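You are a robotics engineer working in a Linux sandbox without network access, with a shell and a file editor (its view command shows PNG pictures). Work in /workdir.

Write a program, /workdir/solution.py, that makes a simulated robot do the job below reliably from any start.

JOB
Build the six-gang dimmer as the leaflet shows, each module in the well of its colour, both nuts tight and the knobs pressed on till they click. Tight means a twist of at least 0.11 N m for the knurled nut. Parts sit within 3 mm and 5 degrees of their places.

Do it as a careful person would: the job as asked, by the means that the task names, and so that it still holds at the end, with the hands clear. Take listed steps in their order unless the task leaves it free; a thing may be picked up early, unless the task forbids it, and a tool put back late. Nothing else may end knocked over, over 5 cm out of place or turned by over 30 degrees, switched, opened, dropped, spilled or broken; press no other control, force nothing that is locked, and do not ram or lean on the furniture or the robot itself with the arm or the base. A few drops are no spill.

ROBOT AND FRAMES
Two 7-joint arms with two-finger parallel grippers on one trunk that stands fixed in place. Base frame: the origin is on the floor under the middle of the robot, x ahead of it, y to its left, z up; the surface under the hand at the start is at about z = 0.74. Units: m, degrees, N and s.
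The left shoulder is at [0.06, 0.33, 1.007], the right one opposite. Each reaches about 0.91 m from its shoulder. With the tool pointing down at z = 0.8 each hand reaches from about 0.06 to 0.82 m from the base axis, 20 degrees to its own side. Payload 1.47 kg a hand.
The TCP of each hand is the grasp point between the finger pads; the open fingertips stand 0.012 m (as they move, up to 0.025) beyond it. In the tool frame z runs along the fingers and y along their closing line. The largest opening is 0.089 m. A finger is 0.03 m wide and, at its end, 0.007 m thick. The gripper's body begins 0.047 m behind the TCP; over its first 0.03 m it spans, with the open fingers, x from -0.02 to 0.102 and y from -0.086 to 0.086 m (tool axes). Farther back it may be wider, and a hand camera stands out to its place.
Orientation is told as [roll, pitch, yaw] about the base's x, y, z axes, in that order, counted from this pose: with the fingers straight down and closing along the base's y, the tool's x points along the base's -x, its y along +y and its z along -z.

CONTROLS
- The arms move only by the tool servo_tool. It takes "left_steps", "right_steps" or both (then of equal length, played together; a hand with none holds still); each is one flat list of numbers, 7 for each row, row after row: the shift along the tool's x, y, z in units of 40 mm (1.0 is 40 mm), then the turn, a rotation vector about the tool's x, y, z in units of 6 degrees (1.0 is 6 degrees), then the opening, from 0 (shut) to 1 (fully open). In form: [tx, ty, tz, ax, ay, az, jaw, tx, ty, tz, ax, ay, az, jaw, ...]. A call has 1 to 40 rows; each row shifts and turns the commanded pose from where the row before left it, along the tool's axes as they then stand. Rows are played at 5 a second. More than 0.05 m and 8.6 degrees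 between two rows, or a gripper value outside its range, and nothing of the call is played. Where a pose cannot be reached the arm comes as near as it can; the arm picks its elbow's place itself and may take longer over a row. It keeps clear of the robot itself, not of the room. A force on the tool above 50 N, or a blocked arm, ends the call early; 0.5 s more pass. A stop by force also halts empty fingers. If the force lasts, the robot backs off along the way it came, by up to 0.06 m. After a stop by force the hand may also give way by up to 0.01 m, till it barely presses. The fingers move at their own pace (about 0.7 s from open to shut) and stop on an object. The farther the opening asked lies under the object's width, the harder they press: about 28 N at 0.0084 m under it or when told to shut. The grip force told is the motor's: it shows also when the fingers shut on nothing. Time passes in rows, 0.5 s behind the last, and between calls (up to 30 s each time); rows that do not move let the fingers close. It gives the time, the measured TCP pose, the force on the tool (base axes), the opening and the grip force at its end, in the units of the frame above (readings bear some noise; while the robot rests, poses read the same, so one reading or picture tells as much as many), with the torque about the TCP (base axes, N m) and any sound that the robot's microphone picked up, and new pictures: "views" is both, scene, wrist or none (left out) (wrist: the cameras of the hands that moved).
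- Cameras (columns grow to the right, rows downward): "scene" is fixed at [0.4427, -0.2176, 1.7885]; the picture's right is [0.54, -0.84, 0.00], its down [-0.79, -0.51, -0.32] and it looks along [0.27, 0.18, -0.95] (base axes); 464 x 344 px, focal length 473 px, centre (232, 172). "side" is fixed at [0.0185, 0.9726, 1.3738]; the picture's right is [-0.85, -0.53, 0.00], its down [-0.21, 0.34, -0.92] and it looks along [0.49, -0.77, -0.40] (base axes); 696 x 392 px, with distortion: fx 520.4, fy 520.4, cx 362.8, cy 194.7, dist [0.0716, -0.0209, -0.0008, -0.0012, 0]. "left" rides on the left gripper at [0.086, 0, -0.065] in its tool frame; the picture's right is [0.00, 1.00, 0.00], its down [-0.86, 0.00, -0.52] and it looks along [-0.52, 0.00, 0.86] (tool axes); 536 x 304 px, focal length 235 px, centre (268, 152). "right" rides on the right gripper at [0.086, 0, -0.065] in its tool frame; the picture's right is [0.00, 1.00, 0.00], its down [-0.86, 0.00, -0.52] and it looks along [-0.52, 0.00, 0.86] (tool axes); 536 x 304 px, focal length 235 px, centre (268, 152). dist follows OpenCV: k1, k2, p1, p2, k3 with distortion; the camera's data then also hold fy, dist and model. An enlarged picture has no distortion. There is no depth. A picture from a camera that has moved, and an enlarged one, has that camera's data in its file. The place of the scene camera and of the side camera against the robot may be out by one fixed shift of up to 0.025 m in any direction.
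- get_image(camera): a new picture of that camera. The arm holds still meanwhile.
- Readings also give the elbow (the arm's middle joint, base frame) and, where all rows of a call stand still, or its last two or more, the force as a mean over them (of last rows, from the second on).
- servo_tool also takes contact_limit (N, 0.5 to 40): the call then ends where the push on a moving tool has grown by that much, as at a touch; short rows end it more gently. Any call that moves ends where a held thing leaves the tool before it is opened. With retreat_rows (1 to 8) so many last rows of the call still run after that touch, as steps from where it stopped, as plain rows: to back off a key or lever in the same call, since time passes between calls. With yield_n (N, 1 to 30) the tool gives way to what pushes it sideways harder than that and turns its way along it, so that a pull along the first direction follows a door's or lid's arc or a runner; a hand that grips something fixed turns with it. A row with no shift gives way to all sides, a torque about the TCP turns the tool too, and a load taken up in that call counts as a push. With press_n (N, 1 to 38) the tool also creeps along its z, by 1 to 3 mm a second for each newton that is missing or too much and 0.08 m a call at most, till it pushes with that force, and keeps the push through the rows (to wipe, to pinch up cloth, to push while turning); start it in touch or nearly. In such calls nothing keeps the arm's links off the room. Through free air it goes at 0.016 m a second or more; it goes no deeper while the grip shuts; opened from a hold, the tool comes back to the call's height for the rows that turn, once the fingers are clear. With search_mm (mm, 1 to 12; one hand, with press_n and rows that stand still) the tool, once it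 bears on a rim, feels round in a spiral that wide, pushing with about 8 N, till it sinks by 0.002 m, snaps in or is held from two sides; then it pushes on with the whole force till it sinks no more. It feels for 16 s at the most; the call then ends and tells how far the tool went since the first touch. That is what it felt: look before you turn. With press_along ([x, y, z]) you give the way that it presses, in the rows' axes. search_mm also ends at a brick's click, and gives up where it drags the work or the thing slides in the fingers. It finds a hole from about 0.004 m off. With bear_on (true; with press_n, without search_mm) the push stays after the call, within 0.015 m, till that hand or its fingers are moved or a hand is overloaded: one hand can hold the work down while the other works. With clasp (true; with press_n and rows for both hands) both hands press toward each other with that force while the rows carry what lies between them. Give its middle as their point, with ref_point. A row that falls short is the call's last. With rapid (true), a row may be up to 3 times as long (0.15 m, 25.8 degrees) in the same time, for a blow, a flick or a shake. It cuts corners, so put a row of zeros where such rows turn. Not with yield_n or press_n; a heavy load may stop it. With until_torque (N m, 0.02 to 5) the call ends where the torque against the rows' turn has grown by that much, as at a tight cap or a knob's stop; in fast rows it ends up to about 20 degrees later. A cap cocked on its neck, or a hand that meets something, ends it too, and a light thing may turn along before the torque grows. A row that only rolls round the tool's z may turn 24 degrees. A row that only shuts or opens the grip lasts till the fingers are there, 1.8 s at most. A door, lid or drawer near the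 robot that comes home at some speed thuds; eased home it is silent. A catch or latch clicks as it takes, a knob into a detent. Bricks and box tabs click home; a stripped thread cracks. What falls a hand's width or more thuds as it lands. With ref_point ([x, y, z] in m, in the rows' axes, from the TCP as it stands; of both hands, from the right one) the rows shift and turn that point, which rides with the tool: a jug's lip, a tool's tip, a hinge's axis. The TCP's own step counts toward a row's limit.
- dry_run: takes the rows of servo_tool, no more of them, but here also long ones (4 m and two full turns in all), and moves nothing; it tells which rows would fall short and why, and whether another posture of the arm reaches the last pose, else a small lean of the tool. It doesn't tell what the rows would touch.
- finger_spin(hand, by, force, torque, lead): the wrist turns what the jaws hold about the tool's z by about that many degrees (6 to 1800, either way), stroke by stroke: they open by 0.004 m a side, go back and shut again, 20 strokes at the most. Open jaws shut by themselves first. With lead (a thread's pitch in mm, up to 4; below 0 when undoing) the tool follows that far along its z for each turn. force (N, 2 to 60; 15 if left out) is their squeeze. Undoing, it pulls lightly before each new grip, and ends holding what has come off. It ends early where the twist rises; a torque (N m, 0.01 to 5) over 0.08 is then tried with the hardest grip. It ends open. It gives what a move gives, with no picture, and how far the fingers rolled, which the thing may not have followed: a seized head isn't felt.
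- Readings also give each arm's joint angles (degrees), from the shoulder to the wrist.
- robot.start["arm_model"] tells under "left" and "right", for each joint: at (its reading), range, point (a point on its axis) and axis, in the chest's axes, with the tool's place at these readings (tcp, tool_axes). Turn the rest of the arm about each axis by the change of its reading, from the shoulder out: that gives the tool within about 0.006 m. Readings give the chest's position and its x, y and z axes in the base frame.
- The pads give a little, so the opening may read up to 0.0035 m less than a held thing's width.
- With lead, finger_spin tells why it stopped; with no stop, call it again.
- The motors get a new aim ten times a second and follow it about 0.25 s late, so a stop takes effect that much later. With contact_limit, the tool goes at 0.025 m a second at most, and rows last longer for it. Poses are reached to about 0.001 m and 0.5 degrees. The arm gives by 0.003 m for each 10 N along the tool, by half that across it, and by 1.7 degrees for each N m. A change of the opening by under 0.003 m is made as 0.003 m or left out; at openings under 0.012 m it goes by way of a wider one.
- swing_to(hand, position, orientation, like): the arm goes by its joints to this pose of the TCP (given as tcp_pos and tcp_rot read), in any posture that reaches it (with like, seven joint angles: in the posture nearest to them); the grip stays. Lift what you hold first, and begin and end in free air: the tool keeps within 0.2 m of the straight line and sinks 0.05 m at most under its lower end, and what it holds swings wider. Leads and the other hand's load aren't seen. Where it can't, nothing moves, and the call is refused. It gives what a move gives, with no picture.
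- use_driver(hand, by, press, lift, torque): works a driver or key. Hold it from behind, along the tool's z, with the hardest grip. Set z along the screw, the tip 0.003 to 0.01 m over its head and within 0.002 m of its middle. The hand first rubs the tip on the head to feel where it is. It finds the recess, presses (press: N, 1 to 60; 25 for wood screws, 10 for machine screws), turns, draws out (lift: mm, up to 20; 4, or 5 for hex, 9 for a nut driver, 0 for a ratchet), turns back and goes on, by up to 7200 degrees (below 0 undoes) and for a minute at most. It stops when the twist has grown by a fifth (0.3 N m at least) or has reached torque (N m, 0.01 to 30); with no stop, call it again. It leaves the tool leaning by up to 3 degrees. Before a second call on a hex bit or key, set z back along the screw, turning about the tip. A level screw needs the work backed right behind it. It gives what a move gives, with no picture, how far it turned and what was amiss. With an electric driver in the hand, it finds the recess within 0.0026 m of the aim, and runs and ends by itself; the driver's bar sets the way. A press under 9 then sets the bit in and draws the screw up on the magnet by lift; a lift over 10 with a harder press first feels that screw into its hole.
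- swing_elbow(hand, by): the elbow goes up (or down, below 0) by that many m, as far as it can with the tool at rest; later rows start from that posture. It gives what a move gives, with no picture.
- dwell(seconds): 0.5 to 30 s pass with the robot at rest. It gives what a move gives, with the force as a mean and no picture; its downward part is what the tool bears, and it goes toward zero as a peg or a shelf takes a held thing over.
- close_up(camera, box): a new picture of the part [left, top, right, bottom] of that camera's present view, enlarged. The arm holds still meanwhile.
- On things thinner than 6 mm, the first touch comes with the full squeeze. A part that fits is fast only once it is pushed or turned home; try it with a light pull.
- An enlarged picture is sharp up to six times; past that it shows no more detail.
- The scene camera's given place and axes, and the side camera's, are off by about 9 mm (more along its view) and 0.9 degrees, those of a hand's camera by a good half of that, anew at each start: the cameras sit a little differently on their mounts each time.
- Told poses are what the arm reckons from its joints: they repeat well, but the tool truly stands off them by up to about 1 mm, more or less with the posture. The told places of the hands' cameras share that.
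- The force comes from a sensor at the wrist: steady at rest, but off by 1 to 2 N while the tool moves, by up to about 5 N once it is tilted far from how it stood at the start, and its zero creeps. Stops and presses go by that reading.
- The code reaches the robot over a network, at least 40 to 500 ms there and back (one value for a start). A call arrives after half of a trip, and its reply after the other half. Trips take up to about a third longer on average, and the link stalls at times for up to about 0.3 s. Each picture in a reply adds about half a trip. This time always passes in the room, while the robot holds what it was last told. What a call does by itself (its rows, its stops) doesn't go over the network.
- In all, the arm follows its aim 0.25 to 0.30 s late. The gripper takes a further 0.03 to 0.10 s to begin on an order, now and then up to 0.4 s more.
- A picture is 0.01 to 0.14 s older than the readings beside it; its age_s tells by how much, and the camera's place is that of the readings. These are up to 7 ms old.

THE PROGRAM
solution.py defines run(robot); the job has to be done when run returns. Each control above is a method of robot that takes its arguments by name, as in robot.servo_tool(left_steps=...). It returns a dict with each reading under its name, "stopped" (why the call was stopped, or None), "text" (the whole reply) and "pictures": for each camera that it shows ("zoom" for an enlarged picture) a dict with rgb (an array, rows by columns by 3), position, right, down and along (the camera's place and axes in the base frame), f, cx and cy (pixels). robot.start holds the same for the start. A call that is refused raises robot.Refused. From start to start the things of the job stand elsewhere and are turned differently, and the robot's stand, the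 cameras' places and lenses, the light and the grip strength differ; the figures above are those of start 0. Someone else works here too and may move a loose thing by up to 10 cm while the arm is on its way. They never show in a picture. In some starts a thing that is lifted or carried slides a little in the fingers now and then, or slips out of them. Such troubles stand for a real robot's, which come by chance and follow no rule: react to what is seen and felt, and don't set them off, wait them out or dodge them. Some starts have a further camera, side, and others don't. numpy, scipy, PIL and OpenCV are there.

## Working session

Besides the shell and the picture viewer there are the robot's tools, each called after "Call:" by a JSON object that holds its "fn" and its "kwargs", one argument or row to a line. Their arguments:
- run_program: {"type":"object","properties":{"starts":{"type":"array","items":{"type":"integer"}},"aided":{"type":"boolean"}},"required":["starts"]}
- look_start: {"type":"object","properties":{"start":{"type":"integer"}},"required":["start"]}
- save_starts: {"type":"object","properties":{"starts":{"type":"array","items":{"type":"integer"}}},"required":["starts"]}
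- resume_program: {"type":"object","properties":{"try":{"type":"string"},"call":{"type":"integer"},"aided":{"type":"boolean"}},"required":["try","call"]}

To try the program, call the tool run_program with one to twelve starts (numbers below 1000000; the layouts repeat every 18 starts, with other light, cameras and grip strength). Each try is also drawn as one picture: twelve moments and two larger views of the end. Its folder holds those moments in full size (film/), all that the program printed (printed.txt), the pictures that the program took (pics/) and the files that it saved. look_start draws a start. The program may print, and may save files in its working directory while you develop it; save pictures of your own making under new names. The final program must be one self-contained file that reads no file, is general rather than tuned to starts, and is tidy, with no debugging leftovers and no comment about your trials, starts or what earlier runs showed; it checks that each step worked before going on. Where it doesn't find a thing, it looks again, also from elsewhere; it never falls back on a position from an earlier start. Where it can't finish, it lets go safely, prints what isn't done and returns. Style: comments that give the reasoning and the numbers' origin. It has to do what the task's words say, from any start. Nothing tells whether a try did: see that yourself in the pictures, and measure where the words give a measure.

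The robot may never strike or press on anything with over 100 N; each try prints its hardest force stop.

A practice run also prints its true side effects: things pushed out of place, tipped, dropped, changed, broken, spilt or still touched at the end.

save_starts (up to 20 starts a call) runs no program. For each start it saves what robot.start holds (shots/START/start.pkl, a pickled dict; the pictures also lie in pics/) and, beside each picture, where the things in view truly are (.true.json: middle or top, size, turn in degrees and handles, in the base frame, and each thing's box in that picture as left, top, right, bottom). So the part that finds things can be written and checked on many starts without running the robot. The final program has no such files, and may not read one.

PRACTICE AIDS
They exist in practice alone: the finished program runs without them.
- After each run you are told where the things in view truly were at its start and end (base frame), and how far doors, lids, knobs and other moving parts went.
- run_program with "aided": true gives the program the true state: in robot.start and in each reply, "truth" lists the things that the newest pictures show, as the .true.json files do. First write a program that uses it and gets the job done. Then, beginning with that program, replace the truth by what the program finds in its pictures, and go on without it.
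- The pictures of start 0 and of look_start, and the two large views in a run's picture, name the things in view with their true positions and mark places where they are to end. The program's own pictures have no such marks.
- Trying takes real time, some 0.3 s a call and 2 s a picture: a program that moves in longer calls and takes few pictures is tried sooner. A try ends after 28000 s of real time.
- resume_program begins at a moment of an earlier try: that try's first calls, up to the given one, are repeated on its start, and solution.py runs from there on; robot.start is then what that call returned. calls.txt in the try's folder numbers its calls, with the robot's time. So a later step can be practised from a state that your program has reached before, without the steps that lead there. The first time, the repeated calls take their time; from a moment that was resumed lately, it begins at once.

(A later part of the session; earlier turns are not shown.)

```bash
cd /workdir; cat src/p1z_fallen.py src/p2_arm.py
```

```text
from p1_vision import *

# ------------------------------------------------------------------- seeing parts that have fallen

def cube(count, step):
    return (np.moveaxis(np.indices((2 * count + 1,) * 3), 0, -1).reshape(-1, 3) - count) * step


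# Outlines besides the body's: (piece, kind of edge, the end that it is on: 1 top, -1 bottom).
MARKS = {
    "module": [(rings((0.0105, 0.03), (0.0105, 0.0345)), "gold", 1), (rectangle(0.0181, 0.0181, (0, 0, 0.03)), "pale", 1)],
    "knob": [(rings((0.0216, 0.016)), "any", 1), (rings((0.0232, 0)), "any", -1), (rings((0.0075, 0)), "any", -1)],
    "nut": [(rings((0.018, 0.0112)), "any", 1), (rings((0.0177, 0)), "any", -1)] + [(rings((0.006, 0)), "hole", -1)] * 2,
}

# Scores that a part reaches from near by, and other things round it do not.
CERTAIN = {"module": 0.3, "knob": 0.55, "nut": 0.35}


class Edges:
    """A view's edges round a place, sorted by direction, so that an outline gains only from those that run its way."""

    DIRECTIONS, POINTS = 24, 32

    def __init__(self, view, place):
        self.view, self.camera, self.to_camera, self.maps = view, view.camera().place, view.camera().inverse(), {}
        self.shrink = min(1, 1 / (0.0004 * view.scale(place)))     # 0.4 mm a pixel is fine enough
        self.scale = view.scale(place) * self.shrink

    def project(self, points):
        local = self.to_camera(points)
        return (self.view.centre + 0.5 + self.view.focal * local[..., :2] / local[..., 2:]) * self.shrink - 0.5

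    def strengths(self, name):
        """For each direction, how sharply the named image falls that way, in bytes to spare memory. "any" takes rises too."""
        if name in HUES:
            image = np.minimum(self.view.colour(name) / 0.4, 1)
        else:
            shade = 3 * np.log(self.view.rgb + 10)
            image = {"any": shade, "hole": -shade.mean(2), "pale": np.median(shade, 2)}[name]
        image = cv2.resize(np.float32(image), None, fx=self.shrink, fy=self.shrink, interpolation=cv2.INTER_AREA)
        unhidden = cv2.resize(self.view.unhidden(), image.shape[1::-1])
        right, down = (cv2.Sobel(image, cv2.CV_32F, *order) / 4 for order in ((1, 0), (0, 1)))
        for cos, sin, _ in map(heading, np.arange(self.DIRECTIONS) * 360 / self.DIRECTIONS):
            across, along = -right * cos - down * sin, abs(right * sin - down * cos)
            if name == "any":
                across, along = abs(across).max(2), along.max(2)
            step = np.maximum(across - 1.5 * along, 0)
            yield np.uint8(255 * step / (step + 0.3) * unhidden)

    def near(self, name, leeway):
        """The same, spread out by `leeway` and with an empty border."""
        if name not in self.maps:
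            self.maps[name] = list(self.strengths(name))
        if (name, leeway) not in self.maps:
            radius = leeway * self.scale
            disc = cv2.getStructuringElement(cv2.MORPH_ELLIPSE, (2 * round(radius) + 1,) * 2)
            self.maps[name, leeway] = np.array([np.pad(cv2.GaussianBlur(cv2.dilate(image, disc), (0, 0), max(0.6, radius / 2)), 1)
                                                for image in self.maps[name]])
        return self.maps[name, leeway]

    def follow(self, corners, names, shifts, leeway):
        """The mean edge strength (0 to 1) along the outline of a convex piece, for each of its shifts."""
        pixels = self.project(corners)
        points, normals = trace(corners, pixels, self.POINTS)
        direction = np.round(np.arctan2(normals[:, 1], normals[:, 0]) * self.DIRECTIONS / (2 * np.pi)).astype(int) % self.DIRECTIONS
        maps = [self.near(name, leeway) for name in names]
        at = np.clip(np.round(self.project(points + shifts[:, None])).astype(int) + 1, 0, np.array(maps[0].shape[:0:-1]) - 1)
        return np.mean([each[direction, at[..., 1], at[..., 0]].mean(1) for each in maps], 0) / 255


def locate(kind, colour, views, places, tries=3):
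    """Score and pose of the best match for a part that lies any way up with its middle near one of the places."""
    body, height, radius = BODIES[kind]
    names = {"module": [colour], "knob": ["any"], "nut": ["gold", "any"]}[kind]
    middle, centre, random = UP * height, places.mean(0), np.random.default_rng(0)
    edges = [Edges(view, centre) for view in views]

    def score(pose, shifts, leeway):
        total = 0
        for each in edges:
            total = total + each.follow(pose(body - middle), names, shifts, leeway)
            upward = pose.inverse()(each.camera)
            for piece, name, end in MARKS[kind]:
                if end * upward[2] > (-0.35 if name == "gold" else 0.15) * np.linalg.norm(upward):
                    # Mere clutter gives up to 0.3, so a mark that should show and does not counts against the pose.
                    total = total + 0.5 * (each.follow(pose(piece - middle), [name], shifts, leeway) - 0.3)
        return total / len(edges)

    def ranked(poses, shifts, leeway):
        scores = [score(pose, shifts, leeway) for pose in poses]
        return sorted(((each.max(), Pose(pose.place + shifts[each.argmax()], pose.axes)) for each, pose in zip(scores, poses)),
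                      key=lambda found: -found[0])

    def refine(pose, sizes):
        for size in sizes:
            turned = [pose.nudged(np.append(np.zeros(3), random.normal(0, 1.2 * size, 3))) for _ in range(16)]
            best, pose = ranked([pose] + turned, cube(1, size * radius / 2), size * radius / 2)[0]
        return best, pose

    # A ball of its size shows where to look; there all attitudes are tried, and the best few are refined.
    ball = centre + Rotation.random(300, random_state=0).apply(UP * radius)
    likely = sum(each.follow(ball, names, places - centre, radius / 4) for each in edges)
    attitudes = [Rotation.from_euler("ZYZ", (yaw, tilt, roll), degrees=True).as_matrix()
                 for tilt in range(0, 181, 30) for yaw in range(0, 360, 20 if tilt % 180 else 360)
                 for roll in (range(0, 180, 30 if tilt % 180 else 15) if kind == "module" else [0])]
    found = []
    for _ in range(tries):
        place = places[likely.argmax()]
        likely[np.linalg.norm(places - place, axis=1) < radius] = -1
        rough = ranked([Pose(place, axes) for axes in attitudes], cube(2, 0.14 * radius), 0.12 * radius)
        found += [refine(pose, (0.2, 0.14, 0.1)) for _, pose in rough[:4]]
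    found = [refine(pose, (0.1, 0.07, 0.07, 0.04, 0.04)) for _, pose in sorted(found, key=lambda each: -each[0])[:3]]
    # Turned end for end, a body looks much the same.
    pose = max(found, key=lambda each: each[0])[1]
    found.append(refine(pose.moved(np.array([0, 0, 0, 0, np.pi, 0])), (0.1, 0.07, 0.07, 0.04, 0.04)))
    best, pose = max(found, key=lambda each: each[0])
    if kind != "module":      # round: let its y be level
        pose = Pose(pose.place, turn(bearing(pose.axes[:, 2])) @ Rotation.from_euler("y", pose.tilt, degrees=True).as_matrix())
    # On the bare table a part lies on one of its faces, which is truer than the match.
    face = max(np.vstack([pose.axes.T, -pose.axes.T]), key=lambda axis: axis[2])
    flat = Pose(pose.place, Rotation.align_vectors(UP, face)[0].as_matrix() @ pose.axes) @ Pose(-middle)
    gap = flat(HULLS[kind])[:, 2].min() - TABLE
    if abs(gap) < 0.003 and math.degrees(math.acos(min(face[2], 1))) < (6 if kind == "module" else 18):
        return best, flat.raised(-gap)
    return best, pose @ Pose(-middle)
from p1z_fallen import *

# ------------------------------------------------------------------------------------ moving

class Link:
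    """The robot's controls, with the newest readings and the sounds heard so far."""

    def __init__(self, robot):
        self.robot, self.readings, self.sounds = robot, robot.start, []

    def call(self, control, **arguments):
        try:
            reply = getattr(self.robot, control)(**arguments)
        except self.robot.Refused as refusal:
            raise Setback(f"{control} was refused: {refusal}") from refusal
        if "time_s" in reply:
            self.readings = reply
        if reply.get("heard"):
            self.sounds.append(str(reply["heard"]))
        return reply


class Arm:
    """One arm with its gripper and camera."""

    TOOL_AT_ZERO = np.diag([-1.0, 1.0, -1.0])    # the tool's axes at roll, pitch and yaw 0

    def __init__(self, link, name):
        self.link, self.name, self.side = link, name, 1 if name == "left" else -1
        start = link.readings
        self.shoulder = np.add(start["chest position"], start["arm_model"][name]["point"][0])
        self.shift = np.zeros(3)      # added to the told TCP, so that it agrees with the camera's told place
        # Rows start from the commanded pose, which is not told; `aim` keeps track of it.
        self.aim, self.moves_since_doubt = self.measured, 0
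        self.opening, self.parked = min(self.width, FULL_OPENING), False
        self.held = self.load = None  # the held part's pose in the tool's frame, and its kind
        self.mount = np.zeros(6)      # the camera's true pose against its told one
        self.balance = np.ones(3)     # the gains that take the colour cast out of its pictures
        self.box = None               # the box as this arm measures it, so that its own errors cancel
        self.lens = View(self, start["pictures"][name])
        self.camera = self.measured.inverse() @ self.lens.told

    def reading(self, key):
        return self.link.readings[f"{self.name}_{key}"]

    @property
    def measured(self):
        rotation = Rotation.from_euler("xyz", self.reading("tcp_rot"), degrees=True).as_matrix()
        return Pose(self.reading("tcp_pos") + self.shift, rotation @ self.TOOL_AT_ZERO)

    @property
    def width(self):
        return self.reading("grip_width")

    @property
    def holding(self):
        """The fingers are told to go well under a part's width, and get there once it has slipped out."""
        return self.held is not None and self.width > self.opening + 0.003

    @property
    def folded(self):
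        """Leaning far or working near can turn the upper arm or forearm over, toward its stop."""
        return max(abs(angle) for angle in self.reading("joint angles")[2:5:2]) > 110

    def match_readings(self, views):
        """The told TCP and the camera's told place are up to 1 mm at odds; views from all round show how."""
        terms = np.vstack([np.hstack([view.tool.axes, np.eye(3)]) for view in views])
        gaps = np.concatenate([view.told.place - view.tool.place for view in views])
        self.camera.place, shift = np.split(np.linalg.lstsq(terms, gaps, rcond=None)[0], 2)
        self.shift, self.aim = self.shift + shift, Pose(self.aim.place + shift, self.aim.axes)

    def outward(self, place):
        return bearing(place - self.shoulder)

    def facing(self, pose, roll=0.0):
        """The way the camera side faces, as the angle nearest to `roll` degrees off the arm's own line."""
        near = self.outward(pose.place) + roll
        return near + wrap(bearing(pose.axes[:, 1]) + 90 - near)

    def stretch(self, pose):
        """From the shoulder to the wrist, which lies 0.247 behind the TCP and 0.076 off the tool's axis."""
        x, y, z = pose.inverse()(self.shoulder)
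        return math.hypot(z + 0.247, math.hypot(x, y) - 0.076)

    def effort(self, pose):
        """How awkward it is to come down to the pose: about 0 to 3, infinite where the arm cannot.

        The straight arm is 0.649 long and the folded one 0.2; past 130 degrees of roll the last joint nears its stop.
        """
        least, most = sorted((self.stretch(pose), self.stretch(pose.raised(0.06))))
        roll = abs(self.facing(pose) - self.outward(pose.place))
        if least < 0.22 or most > 0.64 or roll > 130:
            return math.inf
        return roll / 100 + max(0, most - 0.62) / 0.012 + max(0, 0.28 - least) / 0.03

    def within_reach(self, pose, limit=0.63):
        """The pose, drawn in toward the shoulder or pushed out from it as far as needed."""
        for _ in range(10):
            stretch = self.stretch(pose)
            pose = Pose(pose.place + (np.clip(stretch, 0.22, limit) - stretch) * heading(self.outward(pose.place)), pose.axes)
        return pose

    def lowest(self, tool):
        """The height of the lowest point of the fingers and of what they hold, with the tool at that pose."""
        points = rectangle(0.03, self.width + 0.014, (0, 0, fingertip(self.width)))
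        return tool(np.vstack([points, self.held(HULLS[self.load])]) if self.held else points)[:, 2].min()

    def path(self, start, end, step=0.045, turn_step=8.0):
        """Poses one row apart. The hand turns the way that keeps the last joint off its stops."""
        first, last = self.facing(start), self.facing(end)
        attitude = turn(-first) @ start.axes
        tipping = rotation_vector(attitude.T @ turn(-last) @ end.axes)
        angle = math.hypot(last - first, math.degrees(np.linalg.norm(tipping)))
        count = max(1, math.ceil(max(np.linalg.norm(end.place - start.place) / step, angle / turn_step)))
        return [Pose(start.place + share * (end.place - start.place),
                     turn(first + share * (last - first)) @ attitude @ Rotation.from_rotvec(share * tipping).as_matrix())
                for share in np.arange(count + 1) / count]

    def play(self, poses, **options):
        """Send the rows from pose to pose; gives why they were stopped, or None."""
        rows = []
        for before, after in zip(poses, poses[1:]):
            step = before.inverse() @ after
            rows.append([*step.place / 0.04, *np.degrees(rotation_vector(step.axes)) / 6, self.opening / FULL_OPENING])
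        for first in range(0, len(rows), 40):
            steps = {f"{self.name}_steps": np.ravel(rows[first:first + 40]).tolist()}
            stopped = self.link.call("servo_tool", **steps, **options)["stopped"]
            if self.held and not self.holding:
                self.doubt_aim()
                raise Setback("the part slipped out of the fingers")
            if stopped:
                return stopped
        return None

    def doubt_aim(self):
        self.aim, self.moves_since_doubt = self.measured, 0

    def route(self, corners, step):
        """Poses one row apart through all the corners, bent inward where a straight line leaves the reach."""
        rough = [pose for start, end in zip(corners, corners[1:]) for pose in self.path(start, end, 0.9 * step)[1:]]
        rough = [corners[0]] + [self.within_reach(pose, 0.641) for pose in rough[:-1]] + [corners[-1]]
        return [corners[0]] + [pose for start, end in zip(rough, rough[1:]) for pose in self.path(start, end, step, 8.4)[1:]]

    def move(self, target, step=0.045, via=()):
        """Go to the target through free air; three still rows let the arm's ringing of 1 mm die down."""
        for attempt in range(3):
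            stopped = self.play(self.route([self.aim, *(() if attempt else via), target], step) + [target] * 3)
            if stopped:
                self.doubt_aim()
                raise Setback(stopped)
            error = target.change_to(self.measured)
            if np.linalg.norm(error[:3]) < 0.004 and np.linalg.norm(error[3:]) < 0.025:
                # The tool scatters round its aim by half a millimetre, so only the mean error is believed.
                self.moves_since_doubt += 1
                self.aim = target.nudged(error * max(0.15, 1 / (1 + self.moves_since_doubt)))
                return
            self.doubt_aim()
        raise OutOfReach(f"the {self.name} hand does not get to {np.round(target.place, 3)}")

    def settle(self, target):
        """Trim the pose in free air till it reads true sideways: each small move scatters anew."""
        for _ in range(4):
            error = target.change_to(self.measured)
            if np.linalg.norm(error[:2]) < 0.0004 and abs(error[2]) < 0.001 and np.linalg.norm(error[3:]) < 0.004:
                return
            self.play([self.aim] + [self.aim.nudged(-0.6 * error)] * 4)
            self.aim = target

    def touch(self, target, limit=4.0, step=0.002):
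        """Go slowly toward the target until something is felt; tells whether it was."""
        start = self.aim
        stopped = self.play(self.path(start, target, step), contact_limit=limit)
        way = target.place - start.place
        share = (self.measured.place - start.place) @ way / (way @ way) if stopped else 1
        self.aim = Pose(start.place + share * way, target.axes)
        return bool(stopped)

    def press(self, force, rows=1, **options):
        """Push straight down with that force; tells whether a search ended by itself."""
        stopped = self.play([self.aim] * (rows + 1), press_n=force, press_along=(-UP @ self.aim.axes).tolist(), **options)
        self.doubt_aim()
        if not stopped:     # the push stays: the commanded pose lies 0.65 mm deeper for each newton
            self.aim = self.aim.raised(-0.00065 * force)
        return bool(stopped)

    def land(self, target, step=0.0015):
        """Down till something bears the hand; gives how far over the target that is."""
        while self.touch(target, step=step):
            first_touch = self.measured.place[2]
            self.press(5, rows=3)     # it may have been only a brush against a chamfer
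            if self.measured.place[2] > first_touch - 0.001 or self.aim.place[2] < target.place[2] + 0.001:
                break
        return self.measured.place[2] - target.place[2]

    def set_jaws(self, opening):
        self.opening = min(max(opening, 0), FULL_OPENING)
        self.play([self.aim] * 3)

    def spin(self, by, torque):
        """Screw on what lies between the jaws (M5: 0.8 mm a turn); gives the angle rolled and whether it got tight."""
        facing, last_joint = self.facing(self.aim), self.reading("joint angles")[6]
        reply = self.link.call("finger_spin", hand=self.name, by=by, force=15, torque=torque, lead=0.8)
        self.opening = min(self.width, FULL_OPENING)
        self.doubt_aim()
        # The last stroke can end anywhere; roll the open hand back the way it came.
        roll = self.side * (self.reading("joint angles")[6] - last_joint)
        back = -roll - wrap(self.facing(self.aim) - facing - roll)
        shares = np.linspace(0, 1, math.ceil(abs(back) / 20) + 1)
        poses = [Pose(self.aim.place, turn(share * back) @ self.aim.axes) for share in shares]
        self.play(poses)
        self.aim = poses[-1]
        if "nothing" in (reply["stopped"] or ""):
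            raise Setback("there is no nut between the fingers")
        return reply["fingers rolled"], "twist" in (reply["stopped"] or "")

    def swing(self, target):
        """Go by the joints, into the plain posture: elbow up and wrist not folded over."""
        outward = self.outward(target.place)
        like = [-self.side * outward, 0, 0, 95, 0, 60, self.side * (self.facing(target) - outward)]
        angles = Rotation.from_matrix(target.axes @ self.TOOL_AT_ZERO).as_euler("xyz", degrees=True)
        self.link.call("swing_to", hand=self.name, position=(target.place - self.shift).tolist(),
                       orientation=angles.tolist(), like=like)
        self.aim, self.moves_since_doubt = target, 5

    def view(self, place=None, radius=None):
        """A picture: all that the camera sees, or enlarged to `radius` round a place."""
        if place is None:
            picture = self.link.call("get_image", camera=self.name)["pictures"][self.name]
        else:
            self.lens.told = self.measured @ self.camera
            size = np.array(self.lens.raw.shape[1::-1])
            half = size * np.clip(radius * self.lens.scale(place) / size[1], 1 / 12, 1 / 2)    # sharp up to six times
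            middle = np.clip(self.lens.project(place), half, size - half)
            box = [round(float(value)) for value in (*(middle - half), *(middle + half))]
            picture = self.link.call("close_up", camera=self.name, box=box)["pictures"]["zoom"]
        return View(self, picture)
```

```bash
cd /workdir; cat src/p3_plan.py
```

```text
from p2_arm import *

# ---------------------------------------------------------------------------------- planning

def block(xs, ys, zs, spacing):
    """Points that fill a block."""
    axes = [np.linspace(low, high, math.ceil((high - low) / spacing) + 1) for low, high in (xs, ys, zs)]
    return np.stack(np.meshgrid(*axes), -1).reshape(-1, 3)


HAND_BODY = np.vstack([
    block((-0.02, 0.102), (-0.086, 0.086), (-0.077, -0.047), 0.016),     # as the robot's data give it
    block((-0.06, 0.105), (-0.06, 0.06), (-0.16, -0.072), 0.02),         # motor and camera
    block((-0.135, 0.045), (-0.06, 0.06), (-0.31, -0.19), 0.03),         # the wrist's last joints
])


class Jaws:
    """The hand, open by `room` more than a part's width. `points` fill it and its fingers' way, in the tool's frame."""

    def __init__(self, width, room=0.012):
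        self.width, self.opening, self.tip = width, width + room, fingertip(width)
        finger = np.vstack([block((-0.015, 0.015), (width / 2, self.opening / 2 + thickness), (self.tip - far, self.tip - near), spacing)
                            for thickness, near, far, spacing in ((0.007, 0, 0.008, 0.005), (0.012, 0.008, 0.038, 0.008),
                                                                  (0.036, 0.038, 0.075, 0.012))])
        self.points = np.vstack([finger, finger * (1, -1, 1), HAND_BODY])


class Grip(Jaws):
    """A way to hold a standing part of that width, with the fingers' lowest corner `height` over its foot.

    `tool` is the tool's pose in a frame at the foot whose x is the way the hand faces. `facings`
    count from the part's own x. `inserts` tells whether the part can be fitted with this grip.
    """

    def __init__(self, width, height, lean=0, shift=0.0, facings=range(0, 360, 15), inserts=False, cost=0):
        super().__init__(width)
        self.lean, self.facings, self.inserts = lean, facings, inserts
        self.cost = cost + lean / 20 + abs(shift) / 0.007
        axes = tool_axes(0, lean)
        # The more the finger leans, the nearer to its corner the part has to be for the pad to cover it.
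        place = -axes @ (shift - 0.015 * min(1, lean / 45), 0, self.tip)
        place[2] = height - (axes @ (-0.015, 0, self.tip))[2]
        self.tool = Pose(place, axes)

    def at(self, place, facing):
        return Pose(place, turn(facing)) @ self.tool


def grips(width, height, inserting_lean, **options):
    """Upright first; each 10 degrees of lean add some 40 mm of reach, and a shift gets past a neighbour."""
    ways = [(0, 0.0), (0, 0.007), (0, -0.007), (10, 0.0), (20, 0.0), (35, 0.0), (45, 0.0), (55, 0.0)]
    return [Grip(width, height, lean, shift, inserts=lean <= inserting_lean, **options) for lean, shift in ways]


# In the box there is room for the fingers only at a module's ends, and above the wells' 9 mm walls.
# Its sides, or at the very edge of the reach its shaft, will do to fetch it nearer.
# A nut is spun about the tool's axis, so it is fitted upright.
GRIPS = {
    "module": grips(0.038, 0.016, 20, facings=(0, 180)) + grips(0.027, 0.016, -1, facings=(90, 270))
    + [Grip(0.006, 0.037, lean, cost=2) for lean in (20, 45, 55)],
    "knob": grips(0.024, 0.004, 20),
    "nut": grips(0.018, 0.003, 0),
}
# The plate is wider than the hand opens: a corner of each finger goes 5 mm into its two middle holes.
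PLATE_GRIP = Grip(0.051, -0.005, 45, facings=(0, 180))
PLATE_GRIP.points = HAND_BODY

# Holds on a part that lies anyhow: the width, the closing directions and the middle of the hold in the
# part's frame, and how deep between the fingers that middle may lie.
ROUND, AXIAL = [heading(angle) for angle in range(0, 360, 15)], [UP, -UP]
HOLDS = {
    "module": [(0.038, ROUND[6::12], 0.015, (8, 3, -3, -8)), (0.027, ROUND[::12], 0.015, (8, 3, -3, -8)), (0.045, AXIAL, 0.0225, (8, 5))],
    "knob": [(0.024, ROUND, 0.008, (6, 4, 2)), (0.016, AXIAL, 0.008, (6, 3, -2))],
    "nut": [(0.018, ROUND, 0.0068, (5, 3, 1.5)), (0.0135, AXIAL, 0.0068, (5, 2, -1, -3))],
}
LEANS = (-30, -15, 0, 15, 30, 45, 55)      # past these the camera or the wrist comes near the table

# Solids are prisms: (middle, half length, half width, rounding, bottom, top) in their owner's frame.
SOLIDS = {
    "module": [((0, 0), 0.0135, 0.019, 0, 0, 0.03), ((0, 0), 0, 0, 0.005, 0, 0.035), ((0, 0), 0, 0, 0.003, 0, 0.045)],
    "knob": [((0, 0), 0, 0, 0.012, 0, 0.016)],
    "nut": [((0, 0), 0, 0, 0.009, 0, 0.0135)],
    "plate": [((0, 0), PLATE_SIZE / 2, PLATE_SIZE / 2, 0, -0.006, 0)],
    "shade": [((0, 0), PLATE_SIZE / 2, PLATE_SIZE / 2, 0, -0.04, 0)],       # no hand comes down into the room under the plate
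    "rest": [((0, 0), 0.05, 0.033, 0, -0.04, -0.028)] + [((x, 0), 0.007, 0.05, 0, -0.04, -0.002) for x in (-0.05, 0.05)],
    # The wells, the lugs, and on each side two walls, a stud and the conduit's stub (which is on one side only).
    "box": [((0, 0), 0.069, 0.069, 0, -0.004, 0.009), ((0, 0), 0.091, 0.011, 0, -0.004, 0.002)] + [
        solid for side in (-1, 1) for solid in (
            ((side * 0.0675, 0), 0.0015, 0.069, 0, 0, 0.031), ((0, side * 0.0675), 0.069, 0.0015, 0, 0, 0.031),
            ((side * 0.061, 0), 0, 0, 0.005, 0, 0.031), ((side * 0.061, 0), 0, 0, 0.0025, 0, 0.042),
            ((side * 0.03, side * 0.075), 0.011, 0.01, 0, -0.004, 0.024))],
}


def distances(points, things):
    """How near each point is to any of the (kind, pose) things; below 0 inside one."""
    def beyond(one, other):
        return np.hypot(np.maximum(one, 0), np.maximum(other, 0)) + np.minimum(np.maximum(one, other), 0)

    nearest = np.ones(len(points))
    for kind, pose in things:
        local = pose.inverse()(points)
        for middle, half_length, half_width, rounding, bottom, top in SOLIDS[kind]:
            beside = beyond(*(abs(local[:, :2] - middle) - (half_length, half_width)).T) - rounding
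            nearest = np.minimum(nearest, beyond(beside, np.maximum(local[:, 2] - top, bottom - local[:, 2])))
    return nearest


class Slot:
    """A part's place in the dimmer: where its foot comes to rest in the box's frame as it is set on."""

    def __init__(self, kind, foot, colour=None):
        self.kind, self.foot, self.colour = kind, foot, colour
        self.filled = self.done = False       # the part is set on; it is seated, tight or clicked
        self.attempts = 0                     # at making it fast since it was set on

    def takes(self, part):
        return (self.kind, self.colour) == (part.kind, part.colour)

    def seat(self, arm, facing):
        return arm.box @ Pose(self.foot, turn(facing))


class Plan:
    """Which arm takes a part and how. It goes into a slot, facing `landing` from the box's x, or else is set down."""

    def __init__(self, cost, arm, part, grip, tool, held, lean, slot=None, landing=None):
        self.cost, self.arm, self.part, self.grip, self.tool = cost, arm, part, grip, tool
        self.held = held          # the part's pose in the tool's frame
        self.lean = lean          # the tool's, as it lets go
        self.slot, self.landing = slot, landing


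def landings(arm, grip, slots):
    """(effort, slot, facing) of the ways to the slots; the fingers have room only between the two rows."""
    ways = [(arm.effort(slot.seat(arm, facing) @ grip.tool), slot, facing) for slot in slots for facing in (0, 180)]
    return [way for way in ways if grip.inserts and way[0] < math.inf]


def fetching_plans(arm, part, slots):
    """The ways to take a standing part."""
    for grip in GRIPS[part.kind]:
        # A part that this grip cannot fit is first set down at a better place, which takes as long again.
        ways = landings(arm, grip, [slot for slot in slots if slot.takes(part)])
        cost, slot, landing = min(ways, key=lambda way: way[0], default=(4, None, None))
        for facing in np.add(grip.facings, part.pose.yaw):
            tool = grip.at(part.place, facing)
            # Half a turn, or any turn of a round part, changes nothing; so one that is to be fitted counts as facing ahead.
            held = grip.tool.inverse() if slot else tool.inverse() @ part.pose
            yield Plan(cost + grip.cost, arm, part, grip, tool, held, grip.lean, slot, landing)


def righting_plans(arm, part):
    """The ways to take a fallen part and to set it down nearer to upright.

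    Going from one end of its lean to the other, the hand turns it by 85 degrees. Let go within 40
    degrees of upright it falls onto its foot, and up to 120 onto its side; so one that stands on
    its head takes two such turns.
    """
    def outcome(jaws, held, lean):
        tool = Pose(np.zeros(3), tool_axes(0, lean))
        drop = (tool @ held)(HULLS[part.kind])[:, 2].min() - tool(rectangle(0.03, 0, UP * jaws.tip))[:, 2].min()
        cost = np.interp((tool @ held).tilt, (15, 32, 50, 110, 125, 180), (0, 2, 9, 10, 18, 20))
        return cost + max(0, drop - 0.002) / 0.002 + abs(lean) / 100, lean

    for width, directions, height, depths in HOLDS[part.kind]:
        wide, narrow = Jaws(width), Jaws(width, 0.006)
        for closing, lean in itertools.product(directions @ part.pose.axes.T, LEANS):
            if abs(closing[2]) > 0.6:
                continue
            level = tool_axes(bearing(closing) + 90, lean)
            axes = Rotation.align_vectors(closing, level[:, 1])[0].as_matrix() @ level
            for shift, depth in itertools.product((0, -0.008, 0.008), depths):
                tool = Pose(part.pose(UP * height) - axes @ (shift, 0, wide.tip - depth / 1000), axes)
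                if tool(wide.points)[:, 2].min() > TABLE + 0.0015:
                    held = tool.inverse() @ part.pose
                    cost, last_lean = min(outcome(wide, held, each) for each in LEANS)
                    cost += 4 * abs(closing[2]) + abs(lean) / 100 + abs(shift) / 0.016 + (depths[0] - depth) / 6
                    yield Plan(cost, arm, part, wide, tool, held, last_lean)
                    yield Plan(cost + 1.5, arm, part, narrow, tool, held, last_lean)


def plate_plans(arm, plate):
    """The ways to take the plate, however it lies, and to lay it on the box."""
    for facing, landing in itertools.product(PLATE_GRIP.facings, repeat=2):
        tool = plate @ PLATE_GRIP.at(np.zeros(3), facing)
        if tool(HAND_BODY)[:, 2].min() > TABLE + 0.005:
            effort = arm.effort(arm.box @ PLATE_GRIP.at(UP * 0.05, landing))
            yield Plan(effort, arm, None, PLATE_GRIP, tool, PLATE_GRIP.tool.inverse(), PLATE_GRIP.lean, landing=landing)


class Bench:
    """What is known to be on the table."""

    def __init__(self):
        self.fixtures, self.parts, self.slots, self.leaflet, self.table = {}, [], [], None, None
        self.failed = []          # the tool's poses at grips that came to nothing
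        self.plate_on_rest = True

    def place_plate(self, pose):
        """Until it is first lifted, the plate shows where its rest is."""
        self.fixtures.update(plate=pose, rest=pose if self.plate_on_rest else self.fixtures["rest"])

    def missing(self):
        """(kind, colour) of the parts that are neither fitted nor known to lie somewhere."""
        wanted = Counter((slot.kind, slot.colour) for slot in self.slots if not slot.filled)
        return list(wanted - Counter((part.kind, part.colour) for part in self.parts if part.sure))

    def standing(self):
        return [part for part in self.parts if part.sure and part.stands]

    @contextlib.contextmanager
    def trying(self, plan):
        """The plan counts as failed unless the block gets through."""
        self.failed.append(plan.tool)
        yield
        self.failed.pop()

    def things(self, parts):
        """(kind, pose) of the fixtures, of what is fitted, and of those loose parts."""
        fitted = [(slot.kind, self.fixtures["box"] @ Pose(slot.foot)) for slot in self.slots if slot.filled]
        return [*self.fixtures.items(), *fitted, *((part.kind, part.pose) for part in parts)]

    def leaflet_distances(self, points):
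        """The leaflet leans back by 30 degrees and is 0.27 high; its place is known to about 12 mm."""
        if self.leaflet is None:
            return np.ones(len(points))
        pose, width = self.leaflet
        x, y, z = pose.inverse()(points).T
        return np.max([z * 0.5 - x * 0.866, abs(y) - width / 2, z - 0.27], 0) - 0.012

    def clearance(self, points, without=None):
        things = self.things(part for part in self.parts if part is not without) + [("shade", self.fixtures["plate"])]
        low = points[points[:, 2] < CARRY_HEIGHT + 0.03]
        return distances(low, things).min(initial=self.leaflet_distances(points).min())

    def way_from_under_plate(self, part):
        """The level shift after which the part can be lifted past the plate's edge; mostly none."""
        plate = self.fixtures["plate"]
        body = plate.inverse()(part.pose(HULLS[part.kind]))
        depth, way = min(((PLATE_SIZE / 2 + 0.001 - (body @ way).min(), way) for way in ROUND[::6]), key=lambda each: each[0])
        return turn(plate.yaw) @ way * (depth + 0.004) * (depth > 0 and body[:, 2].mean() < -0.008)

    def resting_places(self, kind, near, radius):
        """Where round a place such a part's middle can be: clear of all that is known, yet borne by something."""
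        _, height, size = BODIES[kind]
        places = block(near[0] + (-radius, radius), near[1] + (-radius, radius), (TABLE + 0.006, TABLE + 0.07), size / 4)
        gaps = np.minimum(distances(places, self.things(part for part in self.parts if part.sure)), places[:, 2] - TABLE)
        return places[(0.6 * height < gaps) & (gaps < 1.3 * size)]

    def note(self, view):
        """Take in the parts that a wide view shows on the open table."""
        for seen in detect_parts(view):
            spot = seen.place[None] + UP * 0.008
            if seen.slant > 1 or BENCH.read(self.table, seen.place) < 0.008 \
                    or distances(spot, self.things([])) < 0.007 or self.leaflet_distances(spot) < -0.01:
                continue
            known = min(self.parts, key=lambda part: apart(part.place, seen.place), default=None)
            if known is None or apart(known.place, seen.place) > (0.026 if known.kind == "module" else 0.018):
                self.parts.append(seen)
            elif (known.kind, known.colour) == (seen.kind, seen.colour):
                if seen.slant < max(known.slant, 0.6) and known.stands:
                    known.pose, known.slant = seen.pose, seen.slant
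            elif known.kind == "knob" and not known.sure:      # half hidden, a module's or nut's bright top passes for one
                self.parts[self.parts.index(known)] = seen

    def recount(self, views):
        """List the parts anew, the likelier ones last. Only those stay sure that stand where they stood."""
        before, self.parts = [part for part in self.parts if part.sure], []
        for view in views:
            self.note(view)
        for part in before:
            twins = [seen for seen in self.parts if (seen.kind, seen.colour) == (part.kind, part.colour) and apart(seen.place, part.place) < 0.008]
            part.sure = bool(twins) and part.stands
            self.parts = [part] + [seen for seen in self.parts if seen not in twins]
        # A part that lies on its side passes for nothing, but it still stands out from the table.
        marks = detect_marks(views)
        peaks = np.argwhere((marks > 0.04) & (marks >= BENCH.morph(marks, cv2.MORPH_DILATE, 0.04)) & (self.table > 0.02))
        places = np.reshape([BENCH.place(index) for index in sorted(peaks, key=lambda index: -marks[tuple(index)])], (-1, 3))
        gaps = np.minimum(distances(places, self.things(self.parts) + [("shade", self.fixtures["plate"])]), self.leaflet_distances(places) + 0.01)
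        self.parts[:0] = [Part("knob", Pose(place)) for place in places[gaps > 0.012][3::-1]]

    def best(self, plans, margin=0.002):
        """The cheapest of the plans that is within reach and keeps that margin from all else, or None."""
        plans, best = list(plans), None
        for plan in plans:
            plan.cost += plan.arm.effort(plan.tool) + 0.5 * plan.arm.parked
            for tool in self.failed:      # rather another part, or else another grip
                change = tool.change_to(plan.tool)
                plan.cost += (np.linalg.norm(change[:3]) < 0.04) * (2 + 4 * (np.linalg.norm(change[3:]) < 0.2))
        for plan in sorted(plans, key=lambda plan: plan.cost):
            if plan.cost >= (best.cost if best else math.inf):
                break
            clearance = self.clearance(plan.tool(plan.grip.points), plan.part)
            plan.cost += np.interp(clearance, (-0.002, 0.0015, 0.007), (14, 3, 0))
            if clearance > margin and (best is None or plan.cost < best.cost):
                best = plan
        return best

    def free_spot(self, plan, taker):
        """The tool's pose for setting the held part down, nearest to where it was, for `taker` to take it upright."""
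        arm, origin = plan.arm, plan.part.place
        rolls = [arm.facing(plan.tool) - arm.outward(plan.tool.place)] * plan.part.stands + [0, 45, -45, 90, -90]
        spots = sorted(block((0.4, 0.74), (-0.5, 0.5), (TABLE, TABLE), 0.02), key=lambda spot: apart(spot, origin))
        for room, spot in itertools.product((0.06, 0.04), spots):
            if 0.4 < apart(spot, taker.shoulder) < 0.64 and self.clearance(spot[None]) > room \
                    and apart(spot, arm.box.place) > 0.1 + room and BENCH.read(self.table, spot) > 0.1:
                for roll in rolls:
                    axes = tool_axes(arm.outward(spot) + roll, plan.lean)
                    tool = Pose(spot - axes @ arm.held(UP * BODIES[arm.load][1]), axes)
                    tool = tool.raised(TABLE - arm.lowest(tool))
                    if arm.effort(tool) < math.inf and arm.stretch(tool) > 0.3 and self.clearance(tool(plan.grip.points)) > 0.008:
                        return tool
        raise Setback("there is no free spot on the table")
```

```bash
cd /workdir; sed -n 1,280p src/p4_job.py
```

```text
from p3_plan import *

# ----------------------------------------------------------------------------------- the job

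# Heights from the wells' floors: where a part's foot comes to rest when set on, and where it
# would stop if it missed (a well's wall, a stud's tip, a shaft's tip).
SET_ON = {"module": -0.0005, "nut": 0.038, "knob": 0.035}
ENTRY = {"module": 0.009, "nut": 0.0417, "knob": 0.045}


class Job:
    def __init__(self, robot):
        self.link = Link(robot)
        self.arms = [Arm(self.link, name) for name in ("left", "right")]
        self.bench = Bench()
        self.surveys = 0
        self.plate_fitted = False
        self.in_doubt = False         # a part has gone astray, or is not where it should be
        self.mishap = np.zeros(3)     # where the hand was at the last setback
        self.leads = []               # areas still to be searched for a missing part
        self.idle_steps = 0           # since a part was last fitted

    # --- getting about

    def nearest_arm(self, place):
        return min(self.arms, key=lambda arm: apart(arm.shoulder, place) + 0.1 * arm.parked)

    def rise(self, arm):
        """Straight up, till the fingers and what they hold pass over everything, a part perched on others too."""
        tops = [part.pose(HULLS[part.kind])[:, 2].max() + 0.008 for part in self.bench.parts]
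        lift = max(CARRY_HEIGHT, *tops, 0) - arm.lowest(arm.aim)
        if lift > 0.004:
            arm.move(arm.aim.raised(lift), step=0.015)

    def travel(self, arm, target, again=True):
        """To a pose above the kit, round the leaflet if need be, with the other arm out of the way."""
        for other in self.arms:
            if other is not arm and not other.parked:
                self.park(other)
        if arm.folded and not arm.held:
            self.park(arm)
        self.rise(arm)
        arm.parked = False
        for back in (0, 0.05, 0.1, 0.15, 0.2):
            corners = [Pose(pose.place - (back, 0, 0), pose.axes) for pose in (arm.aim, target)]
            if all(self.bench.leaflet_distances(pose(HAND_BODY)).min() > 0.002 for pose in arm.path(*corners)[1:-1]):
                break
        try:
            arm.move(target, via=corners if back else ())
        except OutOfReach:      # a wrist that has turned over costs reach; the plate would slide out in a swing
            if not again or (arm.held and arm.load == "plate"):
                raise
            self.park(arm)
            self.travel(arm, target, again=False)

    def park(self, arm):
        """Well up, as a swing may sink by 50 mm, and then aside in the plain posture."""
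        if not arm.parked and arm.aim.place[2] < 1.0:
            self.rise(arm)
            with contextlib.suppress(OutOfReach):
                arm.move(arm.within_reach(Pose(arm.aim.place - (max(0, arm.aim.place[0] - 0.6), 0, 0), arm.aim.axes).raised(0.08)))
        arm.swing(Pose((0.42, 0.45 * arm.side, 1.0), tool_axes(0)))
        arm.parked = True

    def look(self, arm, place, facing, lean, where):
        """Bring the hand to where it has `place` at that point of its own frame, or as near as it can."""
        axes = tool_axes(facing, lean)
        pose = arm.within_reach(Pose(place - axes @ where, axes))
        while self.bench.leaflet_distances(pose(HAND_BODY)).min() < 0.002:
            pose = Pose(pose.place - (0.02, 0, 0), axes)
        self.travel(arm, pose)

    def look_round(self, arm, place, radius):
        """Enlarged views of a place: from the near side, from above, and from beyond it to the left and right."""
        arm.opening, facing, views = FULL_OPENING, arm.outward(place), []
        for out, across in ((-0.14, 0), (0, 0), (0.06, 0.13), (0.06, -0.13)):
            lean = min(45, CAMERA_PITCH - math.degrees(math.atan2(out, 0.2)))
            self.look(arm, place + turn(facing) @ (out, across, 0.2), facing, lean, arm.camera.place)
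            views.append(arm.view(place, radius))
        return views

    # --- finding things

    def survey(self):
        """Wide views of all the table from straight above; each survey takes other viewpoints."""
        shift_x, shift_y = ((0, 0), (0.08, 0.1), (0.04, -0.09))[self.surveys % 3]
        self.surveys += 1
        views = []
        for arm in self.arms:
            arm.opening = 0.02
            for x, y in ((0.41, 0.15), (0.57, 0.14), (0.73, 0.12), (0.73, 0.4), (0.57, 0.41), (0.41, 0.42)):
                place = (min(x + shift_x, 0.76), arm.side * (y + shift_y), 1.0)
                self.travel(arm, arm.within_reach(Pose(place, tool_axes(0, CAMERA_PITCH))))
                views.append(arm.view())
        return views

    def calibrate(self, arm, box):
        """Find the camera's mount error and the box together, from views all round the hand's axis."""
        arm.opening, sightings = 0.06, []
        for roll, lean, depth in ((0, CAMERA_PITCH, 0.13), (100, 0, 0.14), (100, 0, 0.24), (20, 0, 0.14),
                                  (-110, 0, 0.24), (-60, 0, 0.22), (-60, 0, 0.13)):
            self.look(arm, box.place, arm.outward(box.place) + arm.side * roll, lean, (0, 0, depth))
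            view = arm.view(box.place, 0.085)
            score, rough = detect_box(view)
            if score > 0.05:
                rough = Pose(rough.place, turn(box.yaw + wrap(rough.yaw - box.yaw, 180)))
                pose, quality = fit("box", view, rough, (0.01, 0.01, 0.01, 0.02, 0.02, 0.1), 0.008)
                if quality > GOOD_FIT["box"]:
                    sightings.append((view, pose))
        if len(sightings) < 5:
            raise Setback("the box is not seen well enough")
        mount, box, unexplained = solve_mount(sightings, box)
        if unexplained > 0.0008:
            raise Setback("the views of the box disagree")
        arm.mount, arm.box = mount, box
        return [view for view, _ in sightings]

    def learn_bench(self):
        """Find the box and the colours of its wells, the plate, the leaflet and the parts."""
        bench = self.bench
        for arm in self.arms:
            self.park(arm)
        views = self.survey()
        for arm in self.arms:
            arm.balance = white_balance([view for view in views if view.arm is arm])
        score, plate = max((detect_plate([view]) for view in views), key=lambda found: found[0])
        if score < 0.4:
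            raise Setback("the plate is not in view")
        bench.leaflet = detect_leaflet(views, plate)
        boxes = [found for found in map(detect_box, views) if apart(found[1].place, plate.place) > 0.1]
        score, box = max(boxes, key=lambda found: found[0], default=(0, None))
        if score < 0.08:
            raise Setback("the box is not in view")
        box_views = [view for arm in self.arms[::-1] for view in self.calibrate(arm, box)]
        colours = [max(COLOURS, key=lambda name: sum(
            sample(view.colour(name), view.project(view.arm.box(well))[None, None]).item() for view in box_views))
            for well in WELLS]
        for arm in self.arms:
            arm.match_readings([view for view in views + box_views if view.arm is arm])
        # Now that the cameras are calibrated the same pictures give true places.
        plate = detect_plate(views)[1]
        bench.fixtures["box"] = self.arms[0].box
        bench.place_plate(plate)
        bench.leaflet, bench.table = detect_leaflet(views, plate), detect_table(views)
        for view in views:
            bench.note(view)
        for part in bench.parts:      # nothing has fallen yet, so all stand upright
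            part.sure = True
        bench.slots = [Slot("module", well + UP * SET_ON["module"], colour) for well, colour in zip(WELLS, colours)]
        bench.slots += [Slot(kind, place + UP * SET_ON[kind]) for kind, places in (("nut", STUDS), ("knob", WELLS)) for place in places]
        self.in_doubt = bool(bench.missing())

    def sits(self, arm, slot):
        """Whether an enlarged picture shows the slot's part upright at its place."""
        seat = slot.seat(arm, 0)
        if slot.kind == "module":
            view = arm.view(seat((0, 0, 0.03)), 0.03)
            pose, quality = fit("module", view, seat, (0.003, 0.003, 0.004, 0.03, 0.03, 0.05), 0.004)
            rim = view.project(pose(rectangle(0.0225, 0.015, (0, 0, 0.03))))
            # One that is caught on the walls stands 9 mm too high, or tilted.
            return quality > GOOD_FIT["module"] and np.linalg.norm(pose.place - seat.place) < 0.004 and pose.tilt < 4 \
                and slot.colour == max(COLOURS, key=lambda name: sample(view.colour(name), rim[None]).sum())
        view = arm.view(seat((0, 0, 0.01)), 0.03)
        starts = [seat] if slot.kind == "knob" else [seat, seat.raised(PLATE_SEAT - SET_ON["nut"])]
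        fits = [fit(slot.kind, view, start, (0.003, 0.003, 0, 0, 0, 0), 0.004) for start in starts]
        return any(quality > GOOD_FIT[slot.kind] and apart(pose.place, seat.place) < 0.003 for pose, quality in fits)

    def open_slots(self, kind):
        return [slot for slot in self.bench.slots if slot.kind == kind and not slot.done]

    def check_slots(self, slots):
        """See which of the slots hold their part; an empty one is looked at from three sides."""
        arm = self.nearest_arm(self.bench.fixtures["box"].place)
        arm.opening = 0.06
        for slot in slots:
            slot.filled = False
        for roll in (0, 90, -90):
            # A part that has twice failed to go home sits badly, however it looks: it has to come off again.
            empty = [slot for slot in slots if not slot.filled and slot.attempts < 2]
            if empty:
                self.look(arm, arm.box((0, 0, 0.03)), arm.outward(arm.box.place) + roll, 0, (0.02, 0, 0.13))
            for slot in empty:
                slot.filled = self.sits(arm, slot)
                slot.done = slot.filled and slot.kind == "module"

    def take_stock(self):
        """Find out anew where everything is."""
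        bench = self.bench
        self.check_slots(self.open_slots(self.stage()))
        views = self.survey()
        if not self.plate_fitted:
            heights = [REST_HEIGHT] if bench.plate_on_rest else TABLE + np.arange(0.006, 0.07, 0.008)
            score, plate = max((detect_plate(views, height) for height in heights), key=lambda found: found[0])
            if score > 0.4:
                bench.place_plate(plate)
        bench.recount(views)
        # The wide views do not show what lies on or close by the box and the rest, nor all that rolls about.
        areas = [bench.fixtures["box"].place, bench.fixtures["rest"].place]
        areas += [self.mishap] * bool(self.mishap.any() and min(apart(area, self.mishap) for area in areas) > 0.06)
        self.leads = sorted((np.append(area[:2], TABLE + 0.03) for area in areas), key=lambda area: -apart(area, self.mishap))
        self.in_doubt = False

    def search(self):
        """Look for the missing parts: closely at something that may be one, or else over the next area."""
        bench = self.bench
        unsure = [part for part in bench.parts if not part.sure]
        if unsure:
            bench.parts.remove(unsure[-1])
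        place, radius = (unsure[-1].middle, 0.028) if unsure else (self.leads.pop(), 0.11)
        views = self.look_round(self.nearest_arm(place), place, radius + 0.02)
        for kind, colour in bench.missing():
            places = bench.resting_places(kind, place, radius)
            score, pose = locate(kind, colour, views, places) if len(places) else (0, None)
            # From afar a hint will do; and the longer nothing turns up, the weaker a match is worth a try.
            if score > CERTAIN[kind] * (1 - self.idle_steps / 300 if unsure else 0.65):
                bench.parts.append(Part(kind, pose, colour, sure=bool(unsure)))
        if not bench.missing():
            bench.parts, self.leads = [part for part in bench.parts if part.sure], []

    def inspect(self, plan):
        """Look at the part from near by, and at its neighbours: someone may have moved any of them."""
        arm, part = plan.arm, plan.part
        arm.opening = plan.grip.opening
        self.look(arm, part.place, arm.facing(plan.tool), min(plan.lean, 35), (0.02, 0, 0.12))
        self.bench.note(arm.view())
        view = arm.view(part.place + UP * 0.015, 0.036)
        module = part.kind == "module"
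        starts = [part.pose] + ([match_module(view, part.colour, part.place)[1]] if module else [])
        fits = [fit(part.kind, view, start, (0.005, 0.005, 0, 0, 0, 0.1 * module), 0.005) for start in starts]
        pose, quality = max(fits, key=lambda found: found[1])
        if quality < GOOD_FIT[part.kind]:
            part.sure = False
            raise Setback(f"no {part.kind} stands at {np.round(part.place[:2], 2)}")
        part.pose, part.slant = pose, 0.0

    # --- handling

    def take(self, plan):
        arm, grip, part = plan.arm, plan.grip, plan.part
        arm.opening = grip.opening
        with self.bench.trying(plan):
            self.travel(arm, plan.tool.raised(CARRY_HEIGHT - TABLE))
            part.sure = False
            if arm.touch(plan.tool, limit=5, step=0.004) and arm.measured.place[2] > plan.tool.place[2] + 0.002:
                raise Setback(f"the fingers met something beside the {part.kind}")
            arm.set_jaws(grip.width - 0.01)       # 8.4 mm under its width give the full squeeze
            if not grip.width - 0.004 < arm.width < grip.width + 0.002:
                raise Setback(f"the fingers did not find the {part.kind}")
        x, _, z = arm.measured.inverse()(part.place)      # the fingers have centred it along y
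        arm.held, arm.load = Pose((x, plan.held.place[1], z), plan.held.axes), part.kind
        self.bench.parts.remove(part)
        self.in_doubt = True      # till the part is known to be in its new place
        if part.stands:
            self.see_held(arm, (0.003, 0.0003, 0, 0, 0, 0))
        way_out = self.bench.way_from_under_plate(part)
        if way_out.any():
            arm.move(Pose(arm.aim.place + way_out + UP * 0.001, arm.aim.axes), step=0.005)

    def release(self, arm, room=0.007):
        arm.held = None
        arm.set_jaws(arm.width + room)
        self.rise(arm)

    def set_down(self, plan, taker):
        """Put the held part on a free spot of the table."""
        arm, part = plan.arm, plan.part
        tool = self.bench.free_spot(plan, taker)
        self.travel(arm, tool.raised(CARRY_HEIGHT - TABLE + 0.01 * (not part.stands)))
        if not arm.touch(tool.raised(0.008), step=0.004):
            arm.touch(tool.raised(-0.004), limit=3)
        pose = tool @ arm.held
        self.release(arm, 0.012)
        self.bench.parts.append(Part(part.kind, pose, part.colour, sure=part.stands))
        self.in_doubt = False

    def see_held(self, arm, spread, reach=0.005):
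        """Look how the part sits in the fingers; gives how much lower that is than was thought."""
        expected = arm.measured @ arm.held
        view = arm.view(expected((0, 0, 0.012)), 0.07 if arm.load == "plate" else 0.028)
        pose, quality = fit(arm.load, view, expected, spread, reach)
```

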